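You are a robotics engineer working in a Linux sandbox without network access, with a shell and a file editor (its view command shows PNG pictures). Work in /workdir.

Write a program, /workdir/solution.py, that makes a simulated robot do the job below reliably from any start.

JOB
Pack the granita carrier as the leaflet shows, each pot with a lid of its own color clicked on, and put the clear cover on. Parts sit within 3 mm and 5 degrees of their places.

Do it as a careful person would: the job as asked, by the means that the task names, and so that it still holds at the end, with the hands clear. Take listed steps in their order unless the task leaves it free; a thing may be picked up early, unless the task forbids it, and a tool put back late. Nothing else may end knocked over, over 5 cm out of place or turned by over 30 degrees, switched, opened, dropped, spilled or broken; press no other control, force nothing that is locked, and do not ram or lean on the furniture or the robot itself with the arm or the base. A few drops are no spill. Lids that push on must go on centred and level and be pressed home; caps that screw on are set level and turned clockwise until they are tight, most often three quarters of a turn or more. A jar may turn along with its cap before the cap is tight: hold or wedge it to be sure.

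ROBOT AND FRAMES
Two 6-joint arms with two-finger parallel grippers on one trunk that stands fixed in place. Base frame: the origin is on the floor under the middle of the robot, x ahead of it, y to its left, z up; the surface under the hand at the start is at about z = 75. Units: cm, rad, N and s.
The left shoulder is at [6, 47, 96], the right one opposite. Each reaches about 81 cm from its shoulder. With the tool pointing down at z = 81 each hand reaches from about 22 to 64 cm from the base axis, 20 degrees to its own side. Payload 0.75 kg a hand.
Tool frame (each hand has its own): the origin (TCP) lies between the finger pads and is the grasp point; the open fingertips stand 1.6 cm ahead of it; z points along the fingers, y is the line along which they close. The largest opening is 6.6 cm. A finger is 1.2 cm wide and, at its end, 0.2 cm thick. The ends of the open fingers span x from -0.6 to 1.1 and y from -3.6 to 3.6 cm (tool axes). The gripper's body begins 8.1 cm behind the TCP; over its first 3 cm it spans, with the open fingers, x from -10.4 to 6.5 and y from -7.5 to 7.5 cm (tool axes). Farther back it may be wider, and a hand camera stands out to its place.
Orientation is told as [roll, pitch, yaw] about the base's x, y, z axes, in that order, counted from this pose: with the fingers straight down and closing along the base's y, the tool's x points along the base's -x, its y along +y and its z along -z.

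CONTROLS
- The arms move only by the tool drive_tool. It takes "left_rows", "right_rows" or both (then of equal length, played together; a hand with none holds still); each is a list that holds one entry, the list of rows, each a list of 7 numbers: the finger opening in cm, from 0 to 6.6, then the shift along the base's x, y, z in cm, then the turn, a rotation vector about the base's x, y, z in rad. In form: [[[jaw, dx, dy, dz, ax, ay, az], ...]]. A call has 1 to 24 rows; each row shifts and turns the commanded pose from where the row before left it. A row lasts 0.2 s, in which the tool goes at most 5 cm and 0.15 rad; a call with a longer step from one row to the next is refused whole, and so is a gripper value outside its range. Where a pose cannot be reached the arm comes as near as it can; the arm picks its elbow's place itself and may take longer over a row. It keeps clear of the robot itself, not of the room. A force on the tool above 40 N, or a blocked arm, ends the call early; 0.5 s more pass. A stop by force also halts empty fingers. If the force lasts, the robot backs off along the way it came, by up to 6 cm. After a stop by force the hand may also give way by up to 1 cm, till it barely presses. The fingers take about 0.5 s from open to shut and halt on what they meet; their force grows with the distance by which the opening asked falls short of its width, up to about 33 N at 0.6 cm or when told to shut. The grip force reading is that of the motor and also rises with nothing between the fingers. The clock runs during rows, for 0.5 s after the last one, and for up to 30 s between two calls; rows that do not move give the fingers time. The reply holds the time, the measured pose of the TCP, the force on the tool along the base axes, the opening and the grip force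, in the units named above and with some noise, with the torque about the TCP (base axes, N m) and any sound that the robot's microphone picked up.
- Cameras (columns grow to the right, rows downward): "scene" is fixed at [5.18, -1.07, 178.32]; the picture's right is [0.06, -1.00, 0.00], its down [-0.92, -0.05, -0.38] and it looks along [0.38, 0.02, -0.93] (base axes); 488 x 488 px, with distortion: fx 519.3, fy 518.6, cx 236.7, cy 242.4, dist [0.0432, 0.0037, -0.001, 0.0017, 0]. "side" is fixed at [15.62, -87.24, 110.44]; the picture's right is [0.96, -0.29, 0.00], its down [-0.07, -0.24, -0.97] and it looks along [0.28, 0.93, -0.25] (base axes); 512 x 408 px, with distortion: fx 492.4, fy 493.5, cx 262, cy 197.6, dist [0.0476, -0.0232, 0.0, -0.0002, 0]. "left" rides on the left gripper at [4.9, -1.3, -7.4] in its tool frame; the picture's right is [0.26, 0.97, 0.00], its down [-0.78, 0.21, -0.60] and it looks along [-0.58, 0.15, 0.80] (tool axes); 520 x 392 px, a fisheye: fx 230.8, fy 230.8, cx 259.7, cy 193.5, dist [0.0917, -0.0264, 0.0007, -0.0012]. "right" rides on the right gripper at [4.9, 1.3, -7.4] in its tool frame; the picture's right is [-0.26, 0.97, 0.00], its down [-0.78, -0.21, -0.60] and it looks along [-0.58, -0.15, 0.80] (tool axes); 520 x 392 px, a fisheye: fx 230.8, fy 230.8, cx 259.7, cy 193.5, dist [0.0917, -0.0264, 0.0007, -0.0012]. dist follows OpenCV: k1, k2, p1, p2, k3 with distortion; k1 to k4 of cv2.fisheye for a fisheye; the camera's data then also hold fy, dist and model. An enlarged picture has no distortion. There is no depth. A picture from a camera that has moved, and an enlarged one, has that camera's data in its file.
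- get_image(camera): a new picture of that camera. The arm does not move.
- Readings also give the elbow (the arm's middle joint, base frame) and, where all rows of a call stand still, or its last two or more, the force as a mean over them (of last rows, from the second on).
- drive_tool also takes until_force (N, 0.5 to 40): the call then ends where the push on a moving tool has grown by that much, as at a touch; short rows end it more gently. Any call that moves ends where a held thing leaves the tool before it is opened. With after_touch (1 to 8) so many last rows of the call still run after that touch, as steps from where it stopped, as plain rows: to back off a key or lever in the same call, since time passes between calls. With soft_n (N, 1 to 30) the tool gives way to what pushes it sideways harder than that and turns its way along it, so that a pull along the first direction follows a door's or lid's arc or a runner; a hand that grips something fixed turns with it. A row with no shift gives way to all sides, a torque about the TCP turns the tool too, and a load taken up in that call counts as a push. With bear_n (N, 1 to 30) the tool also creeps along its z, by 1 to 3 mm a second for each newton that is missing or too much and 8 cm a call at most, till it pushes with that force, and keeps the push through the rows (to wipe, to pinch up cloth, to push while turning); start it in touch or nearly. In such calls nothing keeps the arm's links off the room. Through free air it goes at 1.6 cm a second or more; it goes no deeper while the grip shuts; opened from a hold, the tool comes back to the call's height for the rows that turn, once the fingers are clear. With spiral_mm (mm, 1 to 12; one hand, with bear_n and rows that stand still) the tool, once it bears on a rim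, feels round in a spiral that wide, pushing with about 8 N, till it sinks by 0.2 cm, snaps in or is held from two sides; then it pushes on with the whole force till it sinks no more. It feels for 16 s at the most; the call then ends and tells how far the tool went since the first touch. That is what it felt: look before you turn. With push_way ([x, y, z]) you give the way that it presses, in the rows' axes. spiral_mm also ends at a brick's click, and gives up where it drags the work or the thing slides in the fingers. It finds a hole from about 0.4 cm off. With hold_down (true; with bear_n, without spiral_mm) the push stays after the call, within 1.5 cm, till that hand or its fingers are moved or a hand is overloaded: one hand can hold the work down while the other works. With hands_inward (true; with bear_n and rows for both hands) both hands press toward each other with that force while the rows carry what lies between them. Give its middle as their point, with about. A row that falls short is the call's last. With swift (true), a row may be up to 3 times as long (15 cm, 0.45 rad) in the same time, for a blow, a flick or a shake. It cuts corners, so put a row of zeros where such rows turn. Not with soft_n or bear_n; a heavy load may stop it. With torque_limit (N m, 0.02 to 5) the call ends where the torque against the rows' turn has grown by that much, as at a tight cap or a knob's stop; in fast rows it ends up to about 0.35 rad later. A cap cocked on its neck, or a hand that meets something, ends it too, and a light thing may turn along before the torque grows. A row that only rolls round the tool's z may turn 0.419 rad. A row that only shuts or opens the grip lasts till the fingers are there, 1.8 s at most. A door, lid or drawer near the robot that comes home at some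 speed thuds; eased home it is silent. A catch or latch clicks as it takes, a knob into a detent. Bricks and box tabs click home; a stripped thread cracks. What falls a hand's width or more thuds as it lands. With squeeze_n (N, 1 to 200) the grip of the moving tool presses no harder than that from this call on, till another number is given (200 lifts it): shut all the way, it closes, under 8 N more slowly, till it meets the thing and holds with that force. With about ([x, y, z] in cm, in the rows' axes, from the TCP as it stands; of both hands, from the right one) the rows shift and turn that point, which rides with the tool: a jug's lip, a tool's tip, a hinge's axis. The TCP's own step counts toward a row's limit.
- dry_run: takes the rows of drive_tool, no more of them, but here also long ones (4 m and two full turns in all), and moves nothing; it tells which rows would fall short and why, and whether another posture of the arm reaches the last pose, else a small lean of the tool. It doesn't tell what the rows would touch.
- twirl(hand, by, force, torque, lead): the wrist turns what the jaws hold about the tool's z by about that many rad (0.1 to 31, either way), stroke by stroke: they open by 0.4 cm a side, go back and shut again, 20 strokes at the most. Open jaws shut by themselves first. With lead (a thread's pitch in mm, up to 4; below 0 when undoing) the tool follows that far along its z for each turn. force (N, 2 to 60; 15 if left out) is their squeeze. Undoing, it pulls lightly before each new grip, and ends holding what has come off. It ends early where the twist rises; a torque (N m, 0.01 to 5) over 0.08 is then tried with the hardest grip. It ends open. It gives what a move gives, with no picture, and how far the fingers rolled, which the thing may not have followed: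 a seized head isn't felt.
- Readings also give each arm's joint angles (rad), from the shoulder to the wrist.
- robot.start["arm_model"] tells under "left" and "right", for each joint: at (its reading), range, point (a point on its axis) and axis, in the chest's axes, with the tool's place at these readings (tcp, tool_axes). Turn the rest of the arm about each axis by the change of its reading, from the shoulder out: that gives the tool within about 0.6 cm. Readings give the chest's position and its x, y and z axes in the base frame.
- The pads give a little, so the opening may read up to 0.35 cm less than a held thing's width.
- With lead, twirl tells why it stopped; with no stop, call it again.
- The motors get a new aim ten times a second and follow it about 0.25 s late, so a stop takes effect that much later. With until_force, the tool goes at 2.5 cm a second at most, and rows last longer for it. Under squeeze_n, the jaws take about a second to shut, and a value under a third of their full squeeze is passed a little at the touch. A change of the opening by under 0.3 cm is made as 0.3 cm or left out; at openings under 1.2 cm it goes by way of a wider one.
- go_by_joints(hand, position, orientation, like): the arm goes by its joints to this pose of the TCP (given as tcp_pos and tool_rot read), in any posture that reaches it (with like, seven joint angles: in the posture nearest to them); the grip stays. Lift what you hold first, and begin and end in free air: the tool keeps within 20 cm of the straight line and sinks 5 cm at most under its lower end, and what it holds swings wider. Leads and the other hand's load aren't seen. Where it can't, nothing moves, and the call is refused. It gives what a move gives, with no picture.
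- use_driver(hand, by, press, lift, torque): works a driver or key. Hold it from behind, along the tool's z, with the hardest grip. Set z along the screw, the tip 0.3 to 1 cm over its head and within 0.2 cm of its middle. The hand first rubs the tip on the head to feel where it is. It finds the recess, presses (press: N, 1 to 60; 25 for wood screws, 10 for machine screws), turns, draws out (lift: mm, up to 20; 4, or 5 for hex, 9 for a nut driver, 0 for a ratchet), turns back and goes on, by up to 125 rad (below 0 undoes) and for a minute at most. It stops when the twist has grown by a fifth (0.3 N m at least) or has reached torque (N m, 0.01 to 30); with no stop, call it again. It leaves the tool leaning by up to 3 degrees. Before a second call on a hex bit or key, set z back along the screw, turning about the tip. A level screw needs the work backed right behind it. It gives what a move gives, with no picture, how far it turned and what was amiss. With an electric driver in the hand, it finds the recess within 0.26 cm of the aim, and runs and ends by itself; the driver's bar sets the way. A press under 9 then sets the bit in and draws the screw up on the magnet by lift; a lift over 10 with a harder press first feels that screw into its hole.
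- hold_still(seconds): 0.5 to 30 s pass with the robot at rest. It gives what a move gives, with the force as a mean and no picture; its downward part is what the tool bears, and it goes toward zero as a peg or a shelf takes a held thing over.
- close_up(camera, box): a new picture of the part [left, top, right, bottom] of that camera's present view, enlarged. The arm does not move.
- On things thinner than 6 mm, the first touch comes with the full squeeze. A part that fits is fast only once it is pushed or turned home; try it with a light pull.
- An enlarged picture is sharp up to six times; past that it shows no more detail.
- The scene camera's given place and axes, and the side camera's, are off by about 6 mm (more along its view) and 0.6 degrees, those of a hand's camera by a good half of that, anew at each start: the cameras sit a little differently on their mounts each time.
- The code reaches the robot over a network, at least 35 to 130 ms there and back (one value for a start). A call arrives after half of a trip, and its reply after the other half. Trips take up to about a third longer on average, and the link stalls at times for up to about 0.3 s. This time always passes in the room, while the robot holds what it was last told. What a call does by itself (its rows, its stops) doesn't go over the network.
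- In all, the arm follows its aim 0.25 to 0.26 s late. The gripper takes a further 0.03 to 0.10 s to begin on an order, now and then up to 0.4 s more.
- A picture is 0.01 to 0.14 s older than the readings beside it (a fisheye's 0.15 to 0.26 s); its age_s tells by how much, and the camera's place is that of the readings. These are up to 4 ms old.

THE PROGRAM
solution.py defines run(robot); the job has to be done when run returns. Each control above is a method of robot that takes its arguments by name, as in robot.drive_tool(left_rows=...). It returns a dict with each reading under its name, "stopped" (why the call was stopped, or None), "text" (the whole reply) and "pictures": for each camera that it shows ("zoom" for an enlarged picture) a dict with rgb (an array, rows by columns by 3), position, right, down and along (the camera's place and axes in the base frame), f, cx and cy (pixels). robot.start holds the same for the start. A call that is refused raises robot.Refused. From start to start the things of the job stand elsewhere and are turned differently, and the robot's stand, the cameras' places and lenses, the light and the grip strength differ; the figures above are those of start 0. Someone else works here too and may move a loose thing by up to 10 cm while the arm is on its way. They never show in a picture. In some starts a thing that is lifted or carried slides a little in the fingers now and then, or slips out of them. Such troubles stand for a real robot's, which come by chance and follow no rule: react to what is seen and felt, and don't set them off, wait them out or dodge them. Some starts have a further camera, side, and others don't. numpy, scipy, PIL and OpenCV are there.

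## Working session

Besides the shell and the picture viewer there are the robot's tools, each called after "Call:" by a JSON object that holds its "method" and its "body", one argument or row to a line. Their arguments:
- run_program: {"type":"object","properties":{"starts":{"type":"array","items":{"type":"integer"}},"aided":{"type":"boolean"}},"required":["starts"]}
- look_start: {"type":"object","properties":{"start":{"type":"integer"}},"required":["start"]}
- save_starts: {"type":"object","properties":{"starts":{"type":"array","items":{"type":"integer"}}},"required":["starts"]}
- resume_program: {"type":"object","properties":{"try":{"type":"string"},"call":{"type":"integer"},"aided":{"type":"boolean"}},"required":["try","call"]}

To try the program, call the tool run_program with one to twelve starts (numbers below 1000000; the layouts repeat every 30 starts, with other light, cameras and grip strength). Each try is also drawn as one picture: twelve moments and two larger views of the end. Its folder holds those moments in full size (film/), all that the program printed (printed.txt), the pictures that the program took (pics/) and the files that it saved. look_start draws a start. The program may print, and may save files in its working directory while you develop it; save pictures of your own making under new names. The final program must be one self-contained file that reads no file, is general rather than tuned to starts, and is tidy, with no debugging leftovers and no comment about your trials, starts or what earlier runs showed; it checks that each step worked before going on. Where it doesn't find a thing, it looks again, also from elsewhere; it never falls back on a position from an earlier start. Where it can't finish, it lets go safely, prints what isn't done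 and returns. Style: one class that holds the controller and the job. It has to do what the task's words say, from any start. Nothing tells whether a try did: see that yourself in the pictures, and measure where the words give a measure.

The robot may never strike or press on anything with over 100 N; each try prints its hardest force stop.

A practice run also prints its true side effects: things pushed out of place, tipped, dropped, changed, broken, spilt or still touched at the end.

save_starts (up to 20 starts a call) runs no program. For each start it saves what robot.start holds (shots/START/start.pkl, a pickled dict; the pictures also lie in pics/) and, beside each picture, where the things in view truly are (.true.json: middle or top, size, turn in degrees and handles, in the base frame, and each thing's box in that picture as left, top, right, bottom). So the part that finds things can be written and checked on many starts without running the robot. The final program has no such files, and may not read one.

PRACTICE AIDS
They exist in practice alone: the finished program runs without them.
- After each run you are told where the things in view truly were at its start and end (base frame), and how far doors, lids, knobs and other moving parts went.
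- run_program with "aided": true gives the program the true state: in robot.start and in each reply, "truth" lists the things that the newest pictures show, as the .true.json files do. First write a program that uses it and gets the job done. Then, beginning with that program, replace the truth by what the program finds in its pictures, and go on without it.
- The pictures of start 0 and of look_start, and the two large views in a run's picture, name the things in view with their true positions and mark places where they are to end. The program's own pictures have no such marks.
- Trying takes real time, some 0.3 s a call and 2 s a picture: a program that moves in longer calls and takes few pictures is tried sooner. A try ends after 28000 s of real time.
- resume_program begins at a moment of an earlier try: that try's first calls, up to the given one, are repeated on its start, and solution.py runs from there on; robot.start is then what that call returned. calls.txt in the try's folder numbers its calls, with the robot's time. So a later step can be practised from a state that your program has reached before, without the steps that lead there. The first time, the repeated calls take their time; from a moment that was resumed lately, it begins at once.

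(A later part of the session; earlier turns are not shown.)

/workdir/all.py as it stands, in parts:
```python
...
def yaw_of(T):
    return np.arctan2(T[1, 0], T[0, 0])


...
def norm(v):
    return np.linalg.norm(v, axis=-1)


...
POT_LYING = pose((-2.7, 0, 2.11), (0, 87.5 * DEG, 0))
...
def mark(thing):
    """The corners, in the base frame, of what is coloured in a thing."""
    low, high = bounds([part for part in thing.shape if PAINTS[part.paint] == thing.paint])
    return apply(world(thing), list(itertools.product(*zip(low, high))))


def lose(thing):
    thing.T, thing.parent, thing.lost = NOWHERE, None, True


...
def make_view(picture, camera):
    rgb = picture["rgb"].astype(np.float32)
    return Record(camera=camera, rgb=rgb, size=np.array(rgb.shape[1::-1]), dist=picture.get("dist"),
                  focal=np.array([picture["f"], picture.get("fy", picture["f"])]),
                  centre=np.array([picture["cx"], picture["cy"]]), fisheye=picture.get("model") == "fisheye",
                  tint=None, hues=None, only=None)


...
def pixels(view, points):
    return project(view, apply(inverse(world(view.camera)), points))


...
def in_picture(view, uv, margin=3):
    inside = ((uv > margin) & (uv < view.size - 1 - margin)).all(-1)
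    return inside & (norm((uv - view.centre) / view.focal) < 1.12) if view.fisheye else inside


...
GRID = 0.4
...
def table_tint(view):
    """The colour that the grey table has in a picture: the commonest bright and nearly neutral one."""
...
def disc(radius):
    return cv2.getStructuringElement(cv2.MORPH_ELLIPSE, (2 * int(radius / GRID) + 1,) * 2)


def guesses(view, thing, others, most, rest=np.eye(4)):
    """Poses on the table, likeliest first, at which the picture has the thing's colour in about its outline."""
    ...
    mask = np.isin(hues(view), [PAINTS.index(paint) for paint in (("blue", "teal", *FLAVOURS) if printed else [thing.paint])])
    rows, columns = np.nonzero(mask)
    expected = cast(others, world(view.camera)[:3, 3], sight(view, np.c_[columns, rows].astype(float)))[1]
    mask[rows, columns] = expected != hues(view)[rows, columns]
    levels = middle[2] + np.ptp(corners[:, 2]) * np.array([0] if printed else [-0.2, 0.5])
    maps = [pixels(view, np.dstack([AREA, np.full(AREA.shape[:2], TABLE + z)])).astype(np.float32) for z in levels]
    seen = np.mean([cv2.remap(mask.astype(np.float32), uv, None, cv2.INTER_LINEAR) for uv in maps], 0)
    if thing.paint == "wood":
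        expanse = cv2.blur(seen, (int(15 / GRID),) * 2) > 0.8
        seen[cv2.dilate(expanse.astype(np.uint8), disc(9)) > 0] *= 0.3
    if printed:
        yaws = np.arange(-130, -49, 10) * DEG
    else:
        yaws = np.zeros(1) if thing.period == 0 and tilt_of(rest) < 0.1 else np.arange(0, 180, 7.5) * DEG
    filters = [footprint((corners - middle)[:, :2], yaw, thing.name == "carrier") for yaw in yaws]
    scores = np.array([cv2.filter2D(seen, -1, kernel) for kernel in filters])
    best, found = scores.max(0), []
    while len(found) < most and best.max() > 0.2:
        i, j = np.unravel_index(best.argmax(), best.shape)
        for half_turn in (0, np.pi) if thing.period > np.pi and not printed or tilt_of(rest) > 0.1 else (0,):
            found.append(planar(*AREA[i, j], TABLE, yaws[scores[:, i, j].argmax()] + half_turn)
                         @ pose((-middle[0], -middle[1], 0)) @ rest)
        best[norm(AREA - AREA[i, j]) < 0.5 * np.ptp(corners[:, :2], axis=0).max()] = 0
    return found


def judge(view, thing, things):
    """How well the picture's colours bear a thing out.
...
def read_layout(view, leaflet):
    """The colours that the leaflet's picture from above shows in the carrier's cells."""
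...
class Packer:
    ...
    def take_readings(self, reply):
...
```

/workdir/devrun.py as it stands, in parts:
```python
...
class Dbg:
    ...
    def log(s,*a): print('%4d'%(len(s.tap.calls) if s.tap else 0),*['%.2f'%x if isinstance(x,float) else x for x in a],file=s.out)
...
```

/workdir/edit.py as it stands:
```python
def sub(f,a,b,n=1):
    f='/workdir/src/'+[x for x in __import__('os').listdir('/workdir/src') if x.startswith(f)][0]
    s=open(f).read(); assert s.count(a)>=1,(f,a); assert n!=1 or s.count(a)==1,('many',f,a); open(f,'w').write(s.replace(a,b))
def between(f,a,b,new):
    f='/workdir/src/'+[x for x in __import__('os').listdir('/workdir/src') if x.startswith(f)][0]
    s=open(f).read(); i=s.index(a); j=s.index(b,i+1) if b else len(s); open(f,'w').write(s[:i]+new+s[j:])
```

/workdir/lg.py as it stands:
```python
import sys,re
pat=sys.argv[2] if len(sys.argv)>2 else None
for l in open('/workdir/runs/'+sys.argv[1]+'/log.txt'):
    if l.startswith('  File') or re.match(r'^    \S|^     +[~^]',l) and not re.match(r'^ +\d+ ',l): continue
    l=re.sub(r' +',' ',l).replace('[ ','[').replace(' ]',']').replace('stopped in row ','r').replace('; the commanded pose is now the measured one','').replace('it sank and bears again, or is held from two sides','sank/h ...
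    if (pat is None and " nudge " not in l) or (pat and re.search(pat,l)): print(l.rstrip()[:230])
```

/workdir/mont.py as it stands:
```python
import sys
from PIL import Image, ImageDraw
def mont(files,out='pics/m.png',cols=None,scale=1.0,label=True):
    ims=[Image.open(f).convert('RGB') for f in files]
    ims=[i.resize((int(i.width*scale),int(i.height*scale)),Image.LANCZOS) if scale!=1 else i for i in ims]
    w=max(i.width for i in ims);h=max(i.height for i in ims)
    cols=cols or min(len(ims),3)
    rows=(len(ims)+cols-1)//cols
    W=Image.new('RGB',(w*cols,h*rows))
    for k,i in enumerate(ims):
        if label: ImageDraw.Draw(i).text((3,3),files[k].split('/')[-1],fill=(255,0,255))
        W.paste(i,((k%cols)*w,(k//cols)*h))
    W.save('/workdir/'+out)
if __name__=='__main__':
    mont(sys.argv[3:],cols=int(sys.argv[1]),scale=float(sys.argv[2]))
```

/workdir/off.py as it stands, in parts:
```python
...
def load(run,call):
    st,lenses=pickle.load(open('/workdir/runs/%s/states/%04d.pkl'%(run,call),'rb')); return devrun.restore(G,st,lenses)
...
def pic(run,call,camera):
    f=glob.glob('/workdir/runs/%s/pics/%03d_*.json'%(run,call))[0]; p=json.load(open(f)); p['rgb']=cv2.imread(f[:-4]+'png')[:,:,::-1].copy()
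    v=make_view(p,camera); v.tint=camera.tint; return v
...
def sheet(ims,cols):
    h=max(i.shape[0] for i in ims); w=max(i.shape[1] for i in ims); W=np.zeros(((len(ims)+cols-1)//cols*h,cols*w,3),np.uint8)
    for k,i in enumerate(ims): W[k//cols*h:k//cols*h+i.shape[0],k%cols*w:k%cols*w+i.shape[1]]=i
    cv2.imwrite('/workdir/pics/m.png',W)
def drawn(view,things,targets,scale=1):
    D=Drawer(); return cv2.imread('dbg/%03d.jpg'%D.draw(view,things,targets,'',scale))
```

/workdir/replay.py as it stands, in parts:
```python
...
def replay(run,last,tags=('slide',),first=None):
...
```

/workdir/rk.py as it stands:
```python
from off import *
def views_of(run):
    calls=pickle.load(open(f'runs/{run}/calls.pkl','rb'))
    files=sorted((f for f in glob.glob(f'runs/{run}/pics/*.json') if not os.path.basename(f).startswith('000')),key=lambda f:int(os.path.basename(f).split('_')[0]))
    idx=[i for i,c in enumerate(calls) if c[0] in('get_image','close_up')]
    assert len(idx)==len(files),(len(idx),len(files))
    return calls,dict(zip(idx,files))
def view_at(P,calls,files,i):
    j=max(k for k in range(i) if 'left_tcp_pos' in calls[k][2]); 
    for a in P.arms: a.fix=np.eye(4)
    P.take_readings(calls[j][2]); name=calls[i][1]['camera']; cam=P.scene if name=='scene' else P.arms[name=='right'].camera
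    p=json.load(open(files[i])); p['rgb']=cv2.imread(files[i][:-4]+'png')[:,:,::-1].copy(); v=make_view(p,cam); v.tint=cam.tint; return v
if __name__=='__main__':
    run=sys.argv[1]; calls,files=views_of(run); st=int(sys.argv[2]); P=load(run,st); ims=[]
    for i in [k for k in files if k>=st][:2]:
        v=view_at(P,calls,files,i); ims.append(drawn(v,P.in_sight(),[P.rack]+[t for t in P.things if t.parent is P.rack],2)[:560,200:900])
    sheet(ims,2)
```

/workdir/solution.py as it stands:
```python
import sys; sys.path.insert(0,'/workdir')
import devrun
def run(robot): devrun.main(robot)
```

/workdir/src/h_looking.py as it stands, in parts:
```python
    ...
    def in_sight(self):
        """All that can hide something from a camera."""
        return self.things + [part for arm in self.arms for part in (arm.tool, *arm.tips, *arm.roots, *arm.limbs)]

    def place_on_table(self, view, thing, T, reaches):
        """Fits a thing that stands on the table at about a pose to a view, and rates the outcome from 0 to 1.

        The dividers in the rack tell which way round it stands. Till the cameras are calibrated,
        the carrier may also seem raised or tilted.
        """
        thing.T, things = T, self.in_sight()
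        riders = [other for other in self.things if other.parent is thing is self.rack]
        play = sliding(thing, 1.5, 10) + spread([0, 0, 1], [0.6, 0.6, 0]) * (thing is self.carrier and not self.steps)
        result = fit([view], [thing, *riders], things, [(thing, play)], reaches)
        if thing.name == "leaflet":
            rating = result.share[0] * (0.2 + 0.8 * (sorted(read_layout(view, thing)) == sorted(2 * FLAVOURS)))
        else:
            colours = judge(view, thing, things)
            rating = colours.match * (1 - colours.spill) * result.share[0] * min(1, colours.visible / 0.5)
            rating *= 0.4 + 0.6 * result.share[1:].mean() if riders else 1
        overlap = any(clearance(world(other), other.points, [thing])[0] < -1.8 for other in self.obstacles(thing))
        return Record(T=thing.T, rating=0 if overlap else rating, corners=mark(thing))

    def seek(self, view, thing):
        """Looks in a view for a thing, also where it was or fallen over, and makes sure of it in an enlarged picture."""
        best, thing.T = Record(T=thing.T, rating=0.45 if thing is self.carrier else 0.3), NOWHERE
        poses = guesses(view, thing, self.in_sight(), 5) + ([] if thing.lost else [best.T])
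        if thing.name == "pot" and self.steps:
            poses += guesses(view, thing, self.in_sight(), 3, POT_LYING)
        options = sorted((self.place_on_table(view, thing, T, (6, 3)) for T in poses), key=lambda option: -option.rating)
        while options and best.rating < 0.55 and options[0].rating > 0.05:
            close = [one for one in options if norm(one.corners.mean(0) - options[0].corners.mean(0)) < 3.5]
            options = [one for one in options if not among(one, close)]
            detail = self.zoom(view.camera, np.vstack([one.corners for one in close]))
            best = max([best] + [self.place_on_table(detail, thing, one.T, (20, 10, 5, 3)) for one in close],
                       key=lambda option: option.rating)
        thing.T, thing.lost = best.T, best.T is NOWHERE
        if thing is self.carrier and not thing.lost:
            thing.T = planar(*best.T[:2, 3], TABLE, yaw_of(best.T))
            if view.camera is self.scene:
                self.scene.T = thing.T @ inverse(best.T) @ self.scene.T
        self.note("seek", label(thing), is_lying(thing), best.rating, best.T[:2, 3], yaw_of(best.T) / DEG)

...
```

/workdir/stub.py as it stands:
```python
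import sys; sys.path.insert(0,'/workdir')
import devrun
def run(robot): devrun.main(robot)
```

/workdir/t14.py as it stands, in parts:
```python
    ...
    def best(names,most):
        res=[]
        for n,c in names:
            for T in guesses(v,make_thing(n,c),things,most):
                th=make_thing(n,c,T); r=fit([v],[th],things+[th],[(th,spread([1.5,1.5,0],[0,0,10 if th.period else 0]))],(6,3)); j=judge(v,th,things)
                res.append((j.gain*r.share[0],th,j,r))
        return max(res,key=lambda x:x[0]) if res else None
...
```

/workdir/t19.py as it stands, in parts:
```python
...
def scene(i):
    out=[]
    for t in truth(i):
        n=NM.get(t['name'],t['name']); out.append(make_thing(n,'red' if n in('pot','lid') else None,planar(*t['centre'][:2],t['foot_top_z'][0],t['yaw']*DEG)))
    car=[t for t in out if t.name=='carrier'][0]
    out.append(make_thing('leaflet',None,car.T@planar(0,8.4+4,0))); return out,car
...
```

```bash
cd /workdir; cat > t67.py <<'E'
import re,glob,numpy as np,collections,sys
vec=lambda l:[np.array(v.replace(',',' ').split(),float) for v in re.findall(r'\[([^]]*)\]',l)]
by=collections.defaultdict(list)
for f in sorted(glob.glob('runs/%s_start*/log.txt'%sys.argv[1])):
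    L=open(f).read().replace('\n  ','\n').split('\n'); name=''; held=False; run=f.split('/')[1][9:]
    for i,l in enumerate(L):
        w=l.split()
        if len(w)<2 or not w[0].isdigit(): continue
        tag=(run,int(w[0]))
        if w[1]=='leg': m=re.match(r' *\d+ leg (.*?) (left|right)',l); name=m.group(1).split()[-1]
        if w[1]=='seek':
            m=re.match(r' *\d+ seek (.*?) (True|False) (\S+)',l); by['seek '+m.group(1).split()[-1]].append((float(m.group(3)),tag))
        if w[1]=='sighting': by['sighting'].append((float(w[2]),tag))
        if w[1]=='side': by['side'].append((vec(l)[0][0],tag))
        if w[1]=='obs' and 'FAILED' not in L[i+1]:
            v=vec(l)
            if 'slide' in L[i-1]:
                if len(v[1])>1: by['watch base '+('cover' if name=='cover' else '')].append((v[1][1],tag))
            elif len(v[0]): by['locate '+name].append((v[1][0],tag))
            else: by['inspect base '+('cover' if name=='cover' else '')].append((v[1][0],tag))
        if w[1]=='REVIEW' and 'FAILED' not in L[i+1]:
            v=vec(l)[0]; by['review base '+('cover' if name=='cover' else '')].append((v[0],tag)); by['review '+name].append((v[1:].min(),tag))
for k,v in sorted(by.items()):
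    v.sort(); print(k,len(v),'med',v[len(v)//2][0],' '.join('%.2f(%s:%d)'%(a,*t) for a,t in v[:5]))
E
python3 t67.py '0[45][0-9]'
```

```text
inspect base  305 med 0.92 0.73(106:345) 0.79(111:517) 0.80(106:321) 0.81(102:368) 0.81(123:374)
inspect base cover 48 med 0.74 0.44(102:1010) 0.47(102:987) 0.55(102:984) 0.61(132:996) 0.63(94:1222)
locate cover 96 med 1.0 0.85(124:1162) 0.86(93:862) 0.87(109:928) 0.87(85:1031) 0.89(107:832)
locate divider 287 med 0.97 0.61(93:113) 0.69(123:136) 0.70(93:69) 0.76(111:70) 0.76(123:87)
locate lid 806 med 0.97 0.62(92:976) 0.64(105:951) 0.67(95:1043) 0.68(152:1093) 0.69(120:846)
locate pack 250 med 0.98 0.54(94:290) 0.67(94:288) 0.68(104:264) 0.68(110:277) 0.68(129:311)
locate packet 100 med 0.99 0.57(116:381) 0.86(104:312) 0.89(118:331) 0.90(108:302) 0.92(100:349)
locate pot 800 med 0.98 0.67(152:578) 0.81(107:375) 0.81(115:571) 0.82(87:505) 0.84(152:619)
review base  616 med 0.88 0.67(104:569) 0.68(104:790) 0.68(104:883) 0.69(104:639) 0.69(104:692)
review base cover 46 med 0.73 0.48(102:1013) 0.56(94:1225) 0.61(129:1106) 0.62(99:1030) 0.63(118:943)
review cover 46 med 1.0 0.90(112:931) 0.93(107:873) 0.93(92:1146) 0.94(125:1026) 0.96(106:1075)
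review divider 94 med 0.99 0.88(118:208) 0.92(92:112) 0.94(107:216) 0.94(79:207) 0.95(102:210)
review lid 383 med 1.0 0.83(89:1008) 0.84(126:981) 0.85(112:890) 0.85(118:647) 0.85(118:906)
review pack 47 med 0.95 0.77(101:320) 0.79(79:325) 0.86(90:322) 0.86(95:392) 0.87(120:337)
review packet 46 med 1.0 0.78(113:360) 0.88(88:371) 0.91(123:402) 0.95(112:414) 0.95(152:415)
review pot 46 med 0.77 0.59(118:582) 0.65(108:567) 0.66(112:614) 0.68(104:569) 0.68(89:578)
seek carrier 125 med 0.86 0.45(115:14) 0.45(115:39) 0.45(115:42) 0.45(127:14) 0.45(127:46)
seek cover 52 med 0.93 0.30(95:16) 0.30(97:16) 0.44(127:26) 0.69(130:17) 0.75(105:17)
seek leaflet 51 med 0.98 0.30(127:20) 0.30(88:15) 0.61(115:16) 0.66(105:14) 0.66(123:18)
seek lid 296 med 0.94 0.44(107:36) 0.46(123:46) 0.46(123:48) 0.47(123:42) 0.49(123:45)
seek pack 100 med 0.8 0.51(107:19) 0.56(116:18) 0.56(127:23) 0.57(123:20) 0.58(127:22)
seek packet 52 med 0.77 0.30(94:19) 0.41(116:22) 0.42(127:29) 0.47(90:22) 0.48(95:18)
seek pot 313 med 0.85 0.49(123:34) 0.54(123:37) 0.54(123:40) 0.55(116:28) 0.55(123:26)
seek rack 53 med 0.89 0.30(132:15) 0.30(132:38) 0.30(132:43) 0.30(132:47) 0.50(123:17)
side 904 med 0.85 0.32(89:81) 0.66(108:208) 0.66(108:268) 0.67(95:408) 0.68(89:245)
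sighting 686 med 0.95 0.43(103:46) 0.50(103:48) 0.60(103:44) 0.70(95:47) 0.72(120:41)
watch base  1454 med 0.89 0.69(123:788) 0.71(123:596) 0.72(101:708) 0.72(103:1077) 0.72(103:1080)
watch base cover 92 med 0.74 0.46(102:987) 0.55(102:984) 0.60(132:979) 0.61(107:842) 0.62(107:845)
```

```bash
cd /workdir; cat > t68.py <<'E'
"""first survey, offline, from the recorded scene picture and zooms"""
from off import *
from rk import views_of
def first_survey(run,verbose=False):
    P=load(run,0); calls,files=views_of(run)
    idx=sorted(files); i=[k for k in idx if 'scene' in files[k]][0]
    P.take_readings(calls[max(k for k in range(i) if 'left_tcp_pos' in calls[k][2])][2])
    def view(k):
        p=json.load(open(files[k])); p['rgb']=cv2.imread(files[k][:-4]+'png')[:,:,::-1].copy(); v=make_view(p,P.scene); v.tint=P.scene.tint; return v
    v=view(i); v.tint=P.scene.tint=table_tint(v); zs=[]
    for k in range(i+1,len(calls)):
        if calls[k][0]!='close_up': break
        zs.append(view(k))
    notes=[]
    def zoom(camera,points,margin=1.25):
        ok=[z for z in zs if in_picture(z,pixels(z,points)).all()]
        if not ok: notes.append('nz'); return v
        return max(ok,key=lambda z:z.focal[0])
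    P.zoom=zoom; out=[]
    P.note=lambda *a: out.append((a[3],a[1],a[4],'nz' in notes)) or notes.clear()
    for thing in P.things:
        if thing.lost: P.seek(v,thing)
    return P,v,out,zs
if __name__=='__main__':
    for run in sys.argv[1:]:
        run=os.path.basename(run)
        try: P,v,out,_=first_survey(run)
        except Exception as e: print(run,'ERR',repr(e)[:60]); continue
        print(run[9:],' '.join('%s %.2f%s'%(n,r,'*'*nz) for r,n,p,nz in out if r<0.62),flush=True)
E
(timeout 570 python3 t68.py 043_start95 046_start97 043_start88 043_start94 050_start132 050_start127 048_start115 043_start90 > a1.txt &) ; timeout 570 python3 t68.py 050_start123 046_start107 048_start116 046_start105 050_start130 048_start122 043_start86 > a2.txt; sleep 20; cat a1.txt a2.txt
```

```text
95 freezer pack 0.62 cover 0.30 spoon packet 0.41
97 cover 0.30
88 leaflet 0.30
94 spoon packet 0.30
132 
127 
115 green lid 0.60
90 
123 
107 
116 
105 
130 cover 0.56
122 
86 
```

```bash
cd /workdir; python3 mont.py 3 0.9 runs/043_start95/pics/013_scene.png runs/046_start97/pics/013_scene.png runs/043_start88/pics/013_scene.png runs/043_start94/pics/013_scene.png runs/050_start130/pics/013_scene.png runs/050_start132/pics/013_scene.png && for r in 043_start95 046_start97 043_start88 043_start94; do python3 lg.py $r 'seek (cover|leaflet|spoon)' | head -5| tr '\n' ';'; echo; done
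```

```text
 14 seek leaflet False 0.79 [63.37 -13.32] -96.32; 16 seek cover False 0.30 [0. 0.] 0.00; 18 seek spoon packet False 0.48 [31.55 -43.07] 91.41; 35 seek cover False 0.91 [47.38 -44.29] -1.97;
 14 seek leaflet False 0.99 [70.06 -17.72] -79.01; 16 seek cover False 0.30 [0. 0.] 0.00; 17 seek spoon packet False 0.74 [40.45 -32.14] 171.05; 34 seek cover False 0.95 [43.49 -46.26] 3.75;
 15 seek leaflet False 0.30 [0. 0.] 0.00; 18 seek cover False 0.91 [48.75 -34.4] -0.65; 19 seek spoon packet False 0.87 [29.51 -31.73] 74.51; 38 seek leaflet False 0.98 [64.56 -3.7] -89.75;
 14 seek leaflet False 0.99 [73.74 -3.22] -88.51; 17 seek cover False 0.94 [51.05 -43.5] 178.25; 19 seek spoon packet False 0.30 [0. 0.] 0.00; 38 seek spoon packet False 0.74 [32.94 -44.65] 96.17;
```

View /workdir/pics/m.png

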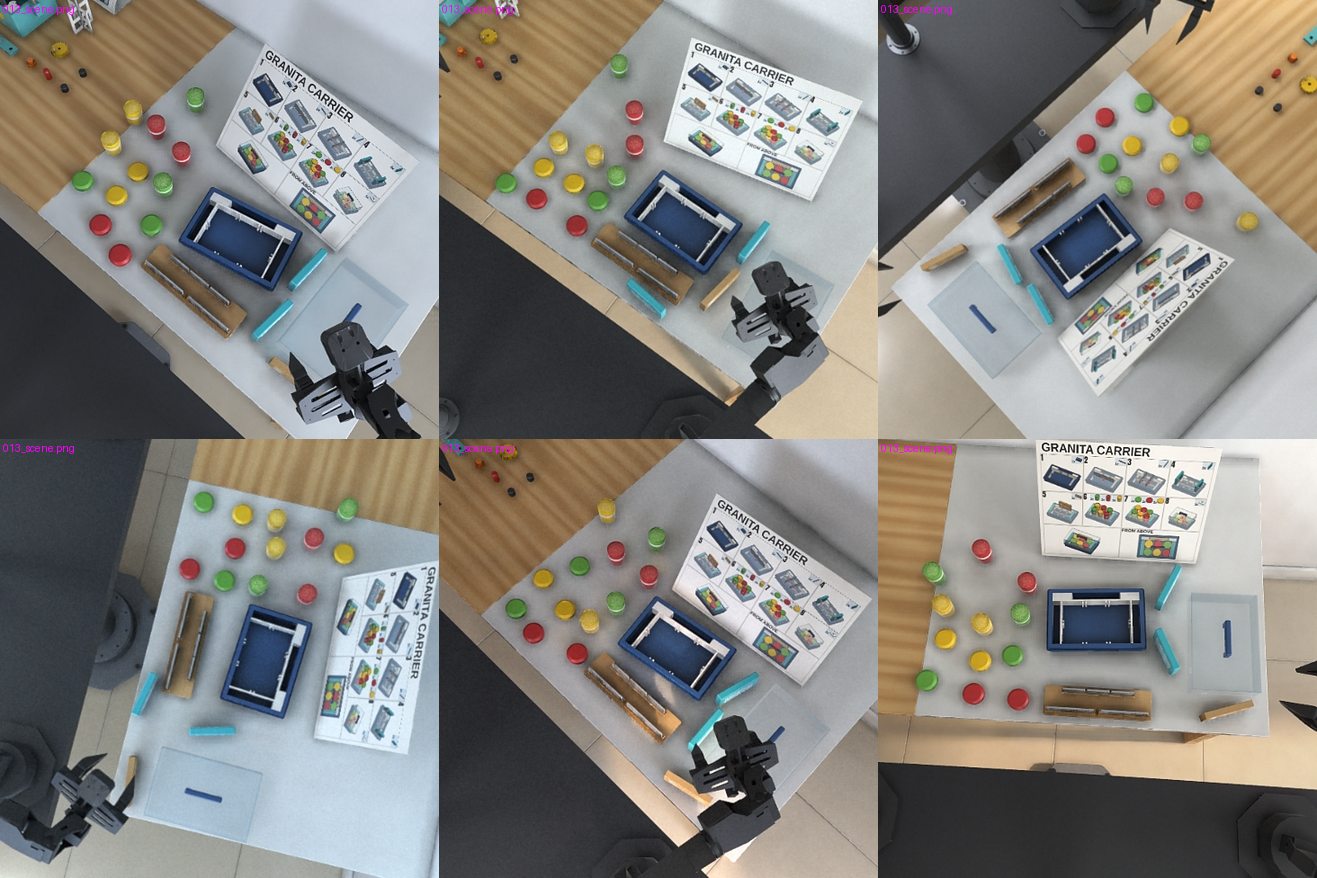

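```bash
cd /workdir; python3 lg.py 050_start132 'seek (rack|carrier)' | head -9| tr '\n' ';'; cat > t69.py <<'E'
from t68 import *
P,v,out,zs=first_survey('043_start88'); L=P.leaflet; L.T=NOWHERE
for T in guesses(v,L,P.in_sight(),8):
    o=P.place_on_table(v,L,T,(6,3)); print(T[:2,3],round(yaw_of(T)/DEG),'->',o.T[:2,3],round(yaw_of(o.T)/DEG),'%.2f'%o.rating,read_layout(v,L))
    for z in zs:
        if in_picture(z,pixels(z,o.corners)).all():
            o2=P.place_on_table(z,L,o.T,(20,10,5,3)); print('     zoom',o2.T[:2,3],round(yaw_of(o2.T)/DEG),'%.2f'%o2.rating)
P,v,out,zs=first_survey('050_start132'); print([o for o in out if o[1]=='rack'])
E
python3 t69.py
```

```text
 12 seek carrier False 0.73 [55.84 -4.38] -86.67; 15 seek rack False 0.30 [0. 0.] 0.00; 37 seek carrier False 0.72 [55.84 -4.38] -86.68; 38 seek rack False 0.30 [0. 0.] 0.00; 43 seek rack False 0.30 [0. 0.] 0.00; 47 seek rack False 0.30 [0. 0.] 0.00; 52 seek rack False 0.59 [36.14 -6.59] -86.07; 842 seek carrier False 0.46 [56.81 -3.54] -85.95;[64.1 -3.8] -90 -> [64.4 -3.7] -89 0.94 ['yellow', 'red', 'green', 'green', 'yellow', 'red']
[74.09 -0.05] -130 -> [72.45  1.22] -122 0.08 ['table', 'table', 'table', 'table', 'table', 'yellow']
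[73.7 23.4] -90 -> [77.  24.6] -107 0.06 ['table', 'blue', 'table', 'blue', 'table', 'table']
[(np.float64(0.7446621734937738), 'rack', array([37.22, -5.7 ]), True)]
```

```bash
cd /workdir; grep -h "seek carrier" runs/0[45]*_start*/log.txt | awk '$1>100{print $5":"$1}' | sort | head -20 | tr '\n' ' '; python3 lg.py 050_start132 | awk '$1>=836 && $1<=846' | cut -c1-150;  python3 lg.py 043_start88 seek | head -6; cat > t69.py <<'E'
from t68 import *
P,v,out,zs=first_survey('043_start88'); L=P.leaflet; L.T=NOWHERE; ims=[]
T=guesses(v,L,P.in_sight(),8)[0]; o=P.place_on_table(v,L,T,(6,3))
for z in zs[2:4]:
    o2=P.place_on_table(z,L,o.T,(20,10,5,3)); print('     zoom',o2.T[:2,3],round(yaw_of(o2.T)/DEG),'%.2f'%o2.rating); ims.append(drawn(z,P.in_sight(),[L]))
P,v,out,zs=first_survey('050_start132'); R=P.rack; R.T=NOWHERE
for t in P.things[3:-3]: lose(t)
for T in guesses(v,R,P.in_sight(),5):
    o=P.place_on_table(v,R,T,(6,3)); print(T[:2,3],round(yaw_of(T)/DEG),'->',o.T[:2,3],round(yaw_of(o.T)/DEG),'%.2f'%o.rating)
ims+=[drawn(z,P.in_sight(),[]) for z in zs[1:4]]
sheet(ims,3)
E
python3 t69.py
```

```text
0.46:818 0.46:842 0.56:588 0.62:580 0.68:407 0.69:472 0.73:605 0.74:333 0.74:597 0.78:410 0.79:284 0.79:512 0.80:425 0.81:466 0.82:350 0.82:367 0.82:381 0.82:387 0.82:504 0.83:357  837 obs [140] share [0.07] n [3] fix [-0.04 -0.15 0.17 -0.02 -0. 0.] lid [0.65 2.36 0. 0. 0. -0.] w 6.58
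 837 FAILED the yellow lid is not where it was
 842 seek carrier False 0.46 [56.81 -3.54] -85.95
 843 seek yellow lid False 0.94 [50.11 17.79] 0.00
 843 PACK step 5 call 843 t 2109
 844 show [141]
 844 REVIEW [0.83 1. 0.95 0.96 1.] [6.06 1.82 1.02 6.04 -4.11 1.01 0.04 1.87 1.01 0.05 -4. 1.01]
 844 leg yellow lid left 15.00 14.59 [43.2 3.6 75.]
 846 obs [142] share [1.] n [35] fix [0.03 -0.03 -0.18 0. -0. -0.] lid [-0.56 0.46 0. -0. 0. 0.] w 6.58
 12 seek carrier False 0.82 [52.95 -2.64] -95.97
 13 seek rack False 0.96 [36.72 -2.77] -95.16
 15 seek leaflet False 0.30 [0. 0.] 0.00
 16 seek freezer pack False 0.79 [55.93 -21.68] 166.18
 17 seek freezer pack False 0.78 [42.85 -20.45] 164.29
 18 seek cover False 0.91 [48.75 -34.4] -0.65
     zoom [64.4 -3.7] -89 0.00
     zoom [64.4 -3.7] -89 0.00
[32.42 -5.6 ] 90 -> [32.46 -5.54] 89 0.43
[37.17 -5.6 ] -90 -> [37.22 -5.7 ] -91 0.74
[ 19.62 -11.6 ] 90 -> [ 19.4 -10.7] 92 0.09
[ 24.37 -11.6 ] -90 -> [ 24.15 -10.61] -88 0.09
[ 19.22 -29.2 ] 90 -> [ 20.78 -28.94] 96 0.01
[ 23.97 -29.2 ] -90 -> [ 25.62 -27.87] -83 0.02
```

View /workdir/pics/m.png

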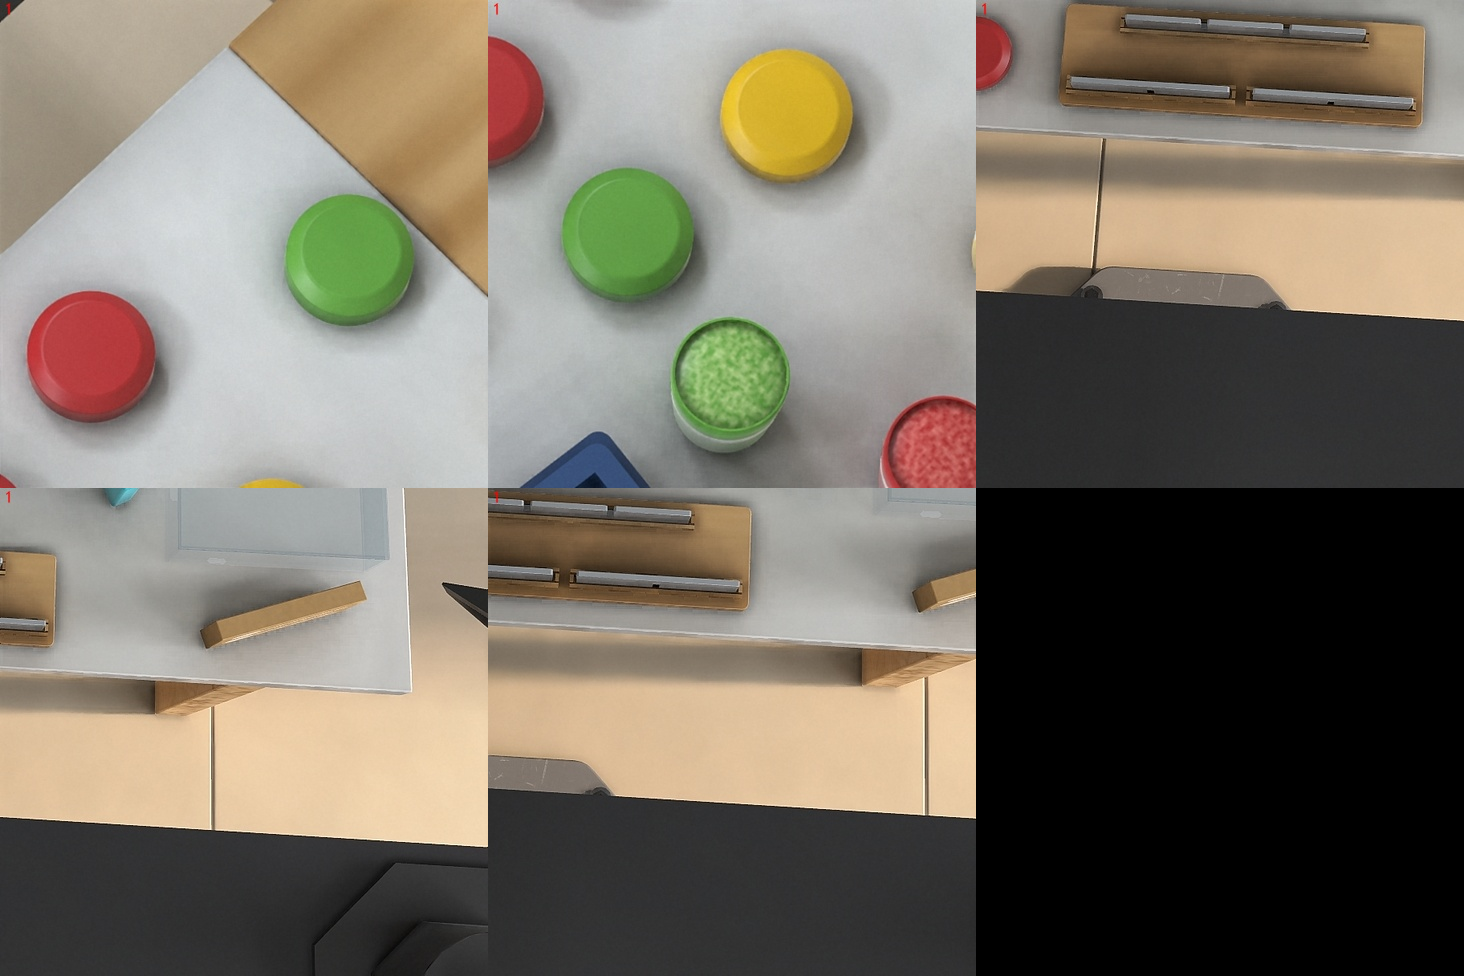

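```bash
cd /workdir; cat > e73.py <<'E'
from edit import *
sub('e_','''        expanse = cv2.blur(seen, (int(15 / GRID),) * 2) > 0.8
        seen[cv2.dilate(expanse.astype(np.uint8), disc(9)) > 0] *= 0.3
''','''        patches = cv2.connectedComponents((seen > 0.6).astype(np.uint8))[1]
        expanse = (patches > 0) & (np.bincount(patches.ravel())[patches] * GRID ** 2 > 400)
        seen[cv2.dilate(expanse.astype(np.uint8), disc(1)) > 0] *= 0.5
''')
sub('e_','''    while len(found) < most and best.max() > 0.2:
        i, j = np.unravel_index(best.argmax(), best.shape)
''','''    for _ in range(most):
        if best.max() < 0.2:
            break
        i, j = np.unravel_index(best.argmax(), best.shape)
''')
sub('h_','''            rating = colours.match * (1 - colours.spill) * result.share[0] * min(1, colours.visible / 0.5)
''','''            visible = min(1, colours.visible / (0.2 if thing is self.carrier else 0.5))
            rating = colours.match * (1 - colours.spill) * result.share[0] * visible
''')
sub('h_','poses += guesses(view, thing, self.in_sight(), 3, POT_LYING)','poses += guesses(view, thing, self.in_sight(), 2, POT_LYING)')
E
python3 e73.py; cat > t70.py <<'E'
"""rank of the true rack and spoon packet among the guesses, in all first scene pictures"""
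from off import *
from rk import views_of
bad=[];n=0
for r in sorted(glob.glob('runs/0[345][0-9]_start*'))[int(sys.argv[1])::2]:
    run=os.path.basename(r)
    try:
        sts=sorted(glob.glob(r+'/states/*.pkl')); Q=load(run,int(os.path.basename(sts[1])[:4])); assert Q.steps and sts[0].endswith('0000.pkl')
        P=load(run,0); calls,files=views_of(run); i=[k for k in sorted(files) if 'scene' in files[k]][0]
        P.take_readings(calls[max(k for k in range(i) if 'left_tcp_pos' in calls[k][2])][2])
        v=pic(run,int(os.path.basename(files[i])[:3]),P.scene)
    except Exception as e: continue
    v.tint=table_tint(v); P.scene.T=Q.scene.T; n+=1; out=[]
    for k in (1,6):
        t,q=P.things[k],Q.things[k]; c=mark(q).mean(0); ranks=[]
        for j,T in enumerate(guesses(v,t,P.in_sight(),8)):
            t.T=T
            if norm(mark(t).mean(0)-c)<3: ranks.append(j//(2 if k==1 else 1))
        t.T=q.T; out.append(min(ranks,default=9))
    if max(out)>0: bad.append((run[4:],out))
print(n,bad)
E
(timeout 550 python3 t70.py 0 > a1.txt &); timeout 550 python3 t70.py 1; sleep 15; cat a1.txt; python3 - <<'E'
from replay import *
P=replay('050_start132',843,('seek',),837) if os.path.exists('runs/050_start132/states/0837.pkl') else None
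P=load('050_start132',843); calls,files=views_of('050_start132')
from rk import view_at
z=view_at(P,calls,files,841); print(calls[841][0]); o=P.place_on_table(z,P.carrier,P.carrier.T,(20,10,5,3)); print(o.rating,judge(z,P.carrier,P.in_sight()))
E
```

```text
44 [('start15', [0, 1]), ('start66', [0, 5]), ('start68', [0, 1]), ('start74', [0, 1]), ('start86', [1, 0]), ('start107', [1, 0]), ('start115', [0, 2])]
47 [('start116', [0, 3])]
close_up
0.6430693596927411 namespace(match=np.float64(0.7737752161383286), spill=np.float64(0.004136504653567736), visible=np.float64(0.3612701717855284), shown=np.float64(27989.004158890213))
```

```bash
cd /workdir; python3 - <<'E'
from edit import *
sub('h_','poses = guesses(view, thing, self.in_sight(), 5)','poses = guesses(view, thing, self.in_sight(), 7)')
E
cat > t71.py <<'E'
from off import *
from rk import views_of,view_at
res=[]
for r in sorted(glob.glob('runs/0[345][0-9]_start*')):
    run=os.path.basename(r)
    try:
        L=open(r+'/log.txt').read().split('\n'); c=[int(l.split()[0]) for l in L if 'PACK step 6' in l][0]
        P=load(run,c); calls,files=views_of(run); i=max(k for k in files if k<c); assert calls[i][1]['camera']=='scene'
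    except Exception as e: continue
    z=view_at(P,calls,files,i); o=P.place_on_table(z,P.carrier,P.carrier.T,(20,10,5,3)); j=judge(z,P.carrier,P.in_sight())
    res.append((round(o.rating,2),round(j.match,2),round(j.visible,2),int(run.split('start')[1])))
print(len(res)); print(np.array(sorted(res))[[0,1,2,3,4,5,6,len(res)//2]])
E
timeout 550 python3 t71.py
```

```text
86
[[  0.51   0.75   0.35 104.  ]
 [  0.52   0.68   0.39  82.  ]
 [  0.54   0.68   0.39  83.  ]
 [  0.55   0.65   0.4  107.  ]
 [  0.55   0.66   0.38  47.  ]
 [  0.55   0.71   0.39 102.  ]
 [  0.56   0.72   0.38  22.  ]
 [  0.67   0.77   0.35 125.  ]]
```

```bash
cd /workdir; python3 - <<'E'
from edit import *
sub('h_','rating=0.45 if thing is self.carrier else 0.3','rating=0.38 if thing is self.carrier else 0.3')
E
python3 -c "import off"; cp stub.py solution.py
```

```text
(no output)
```

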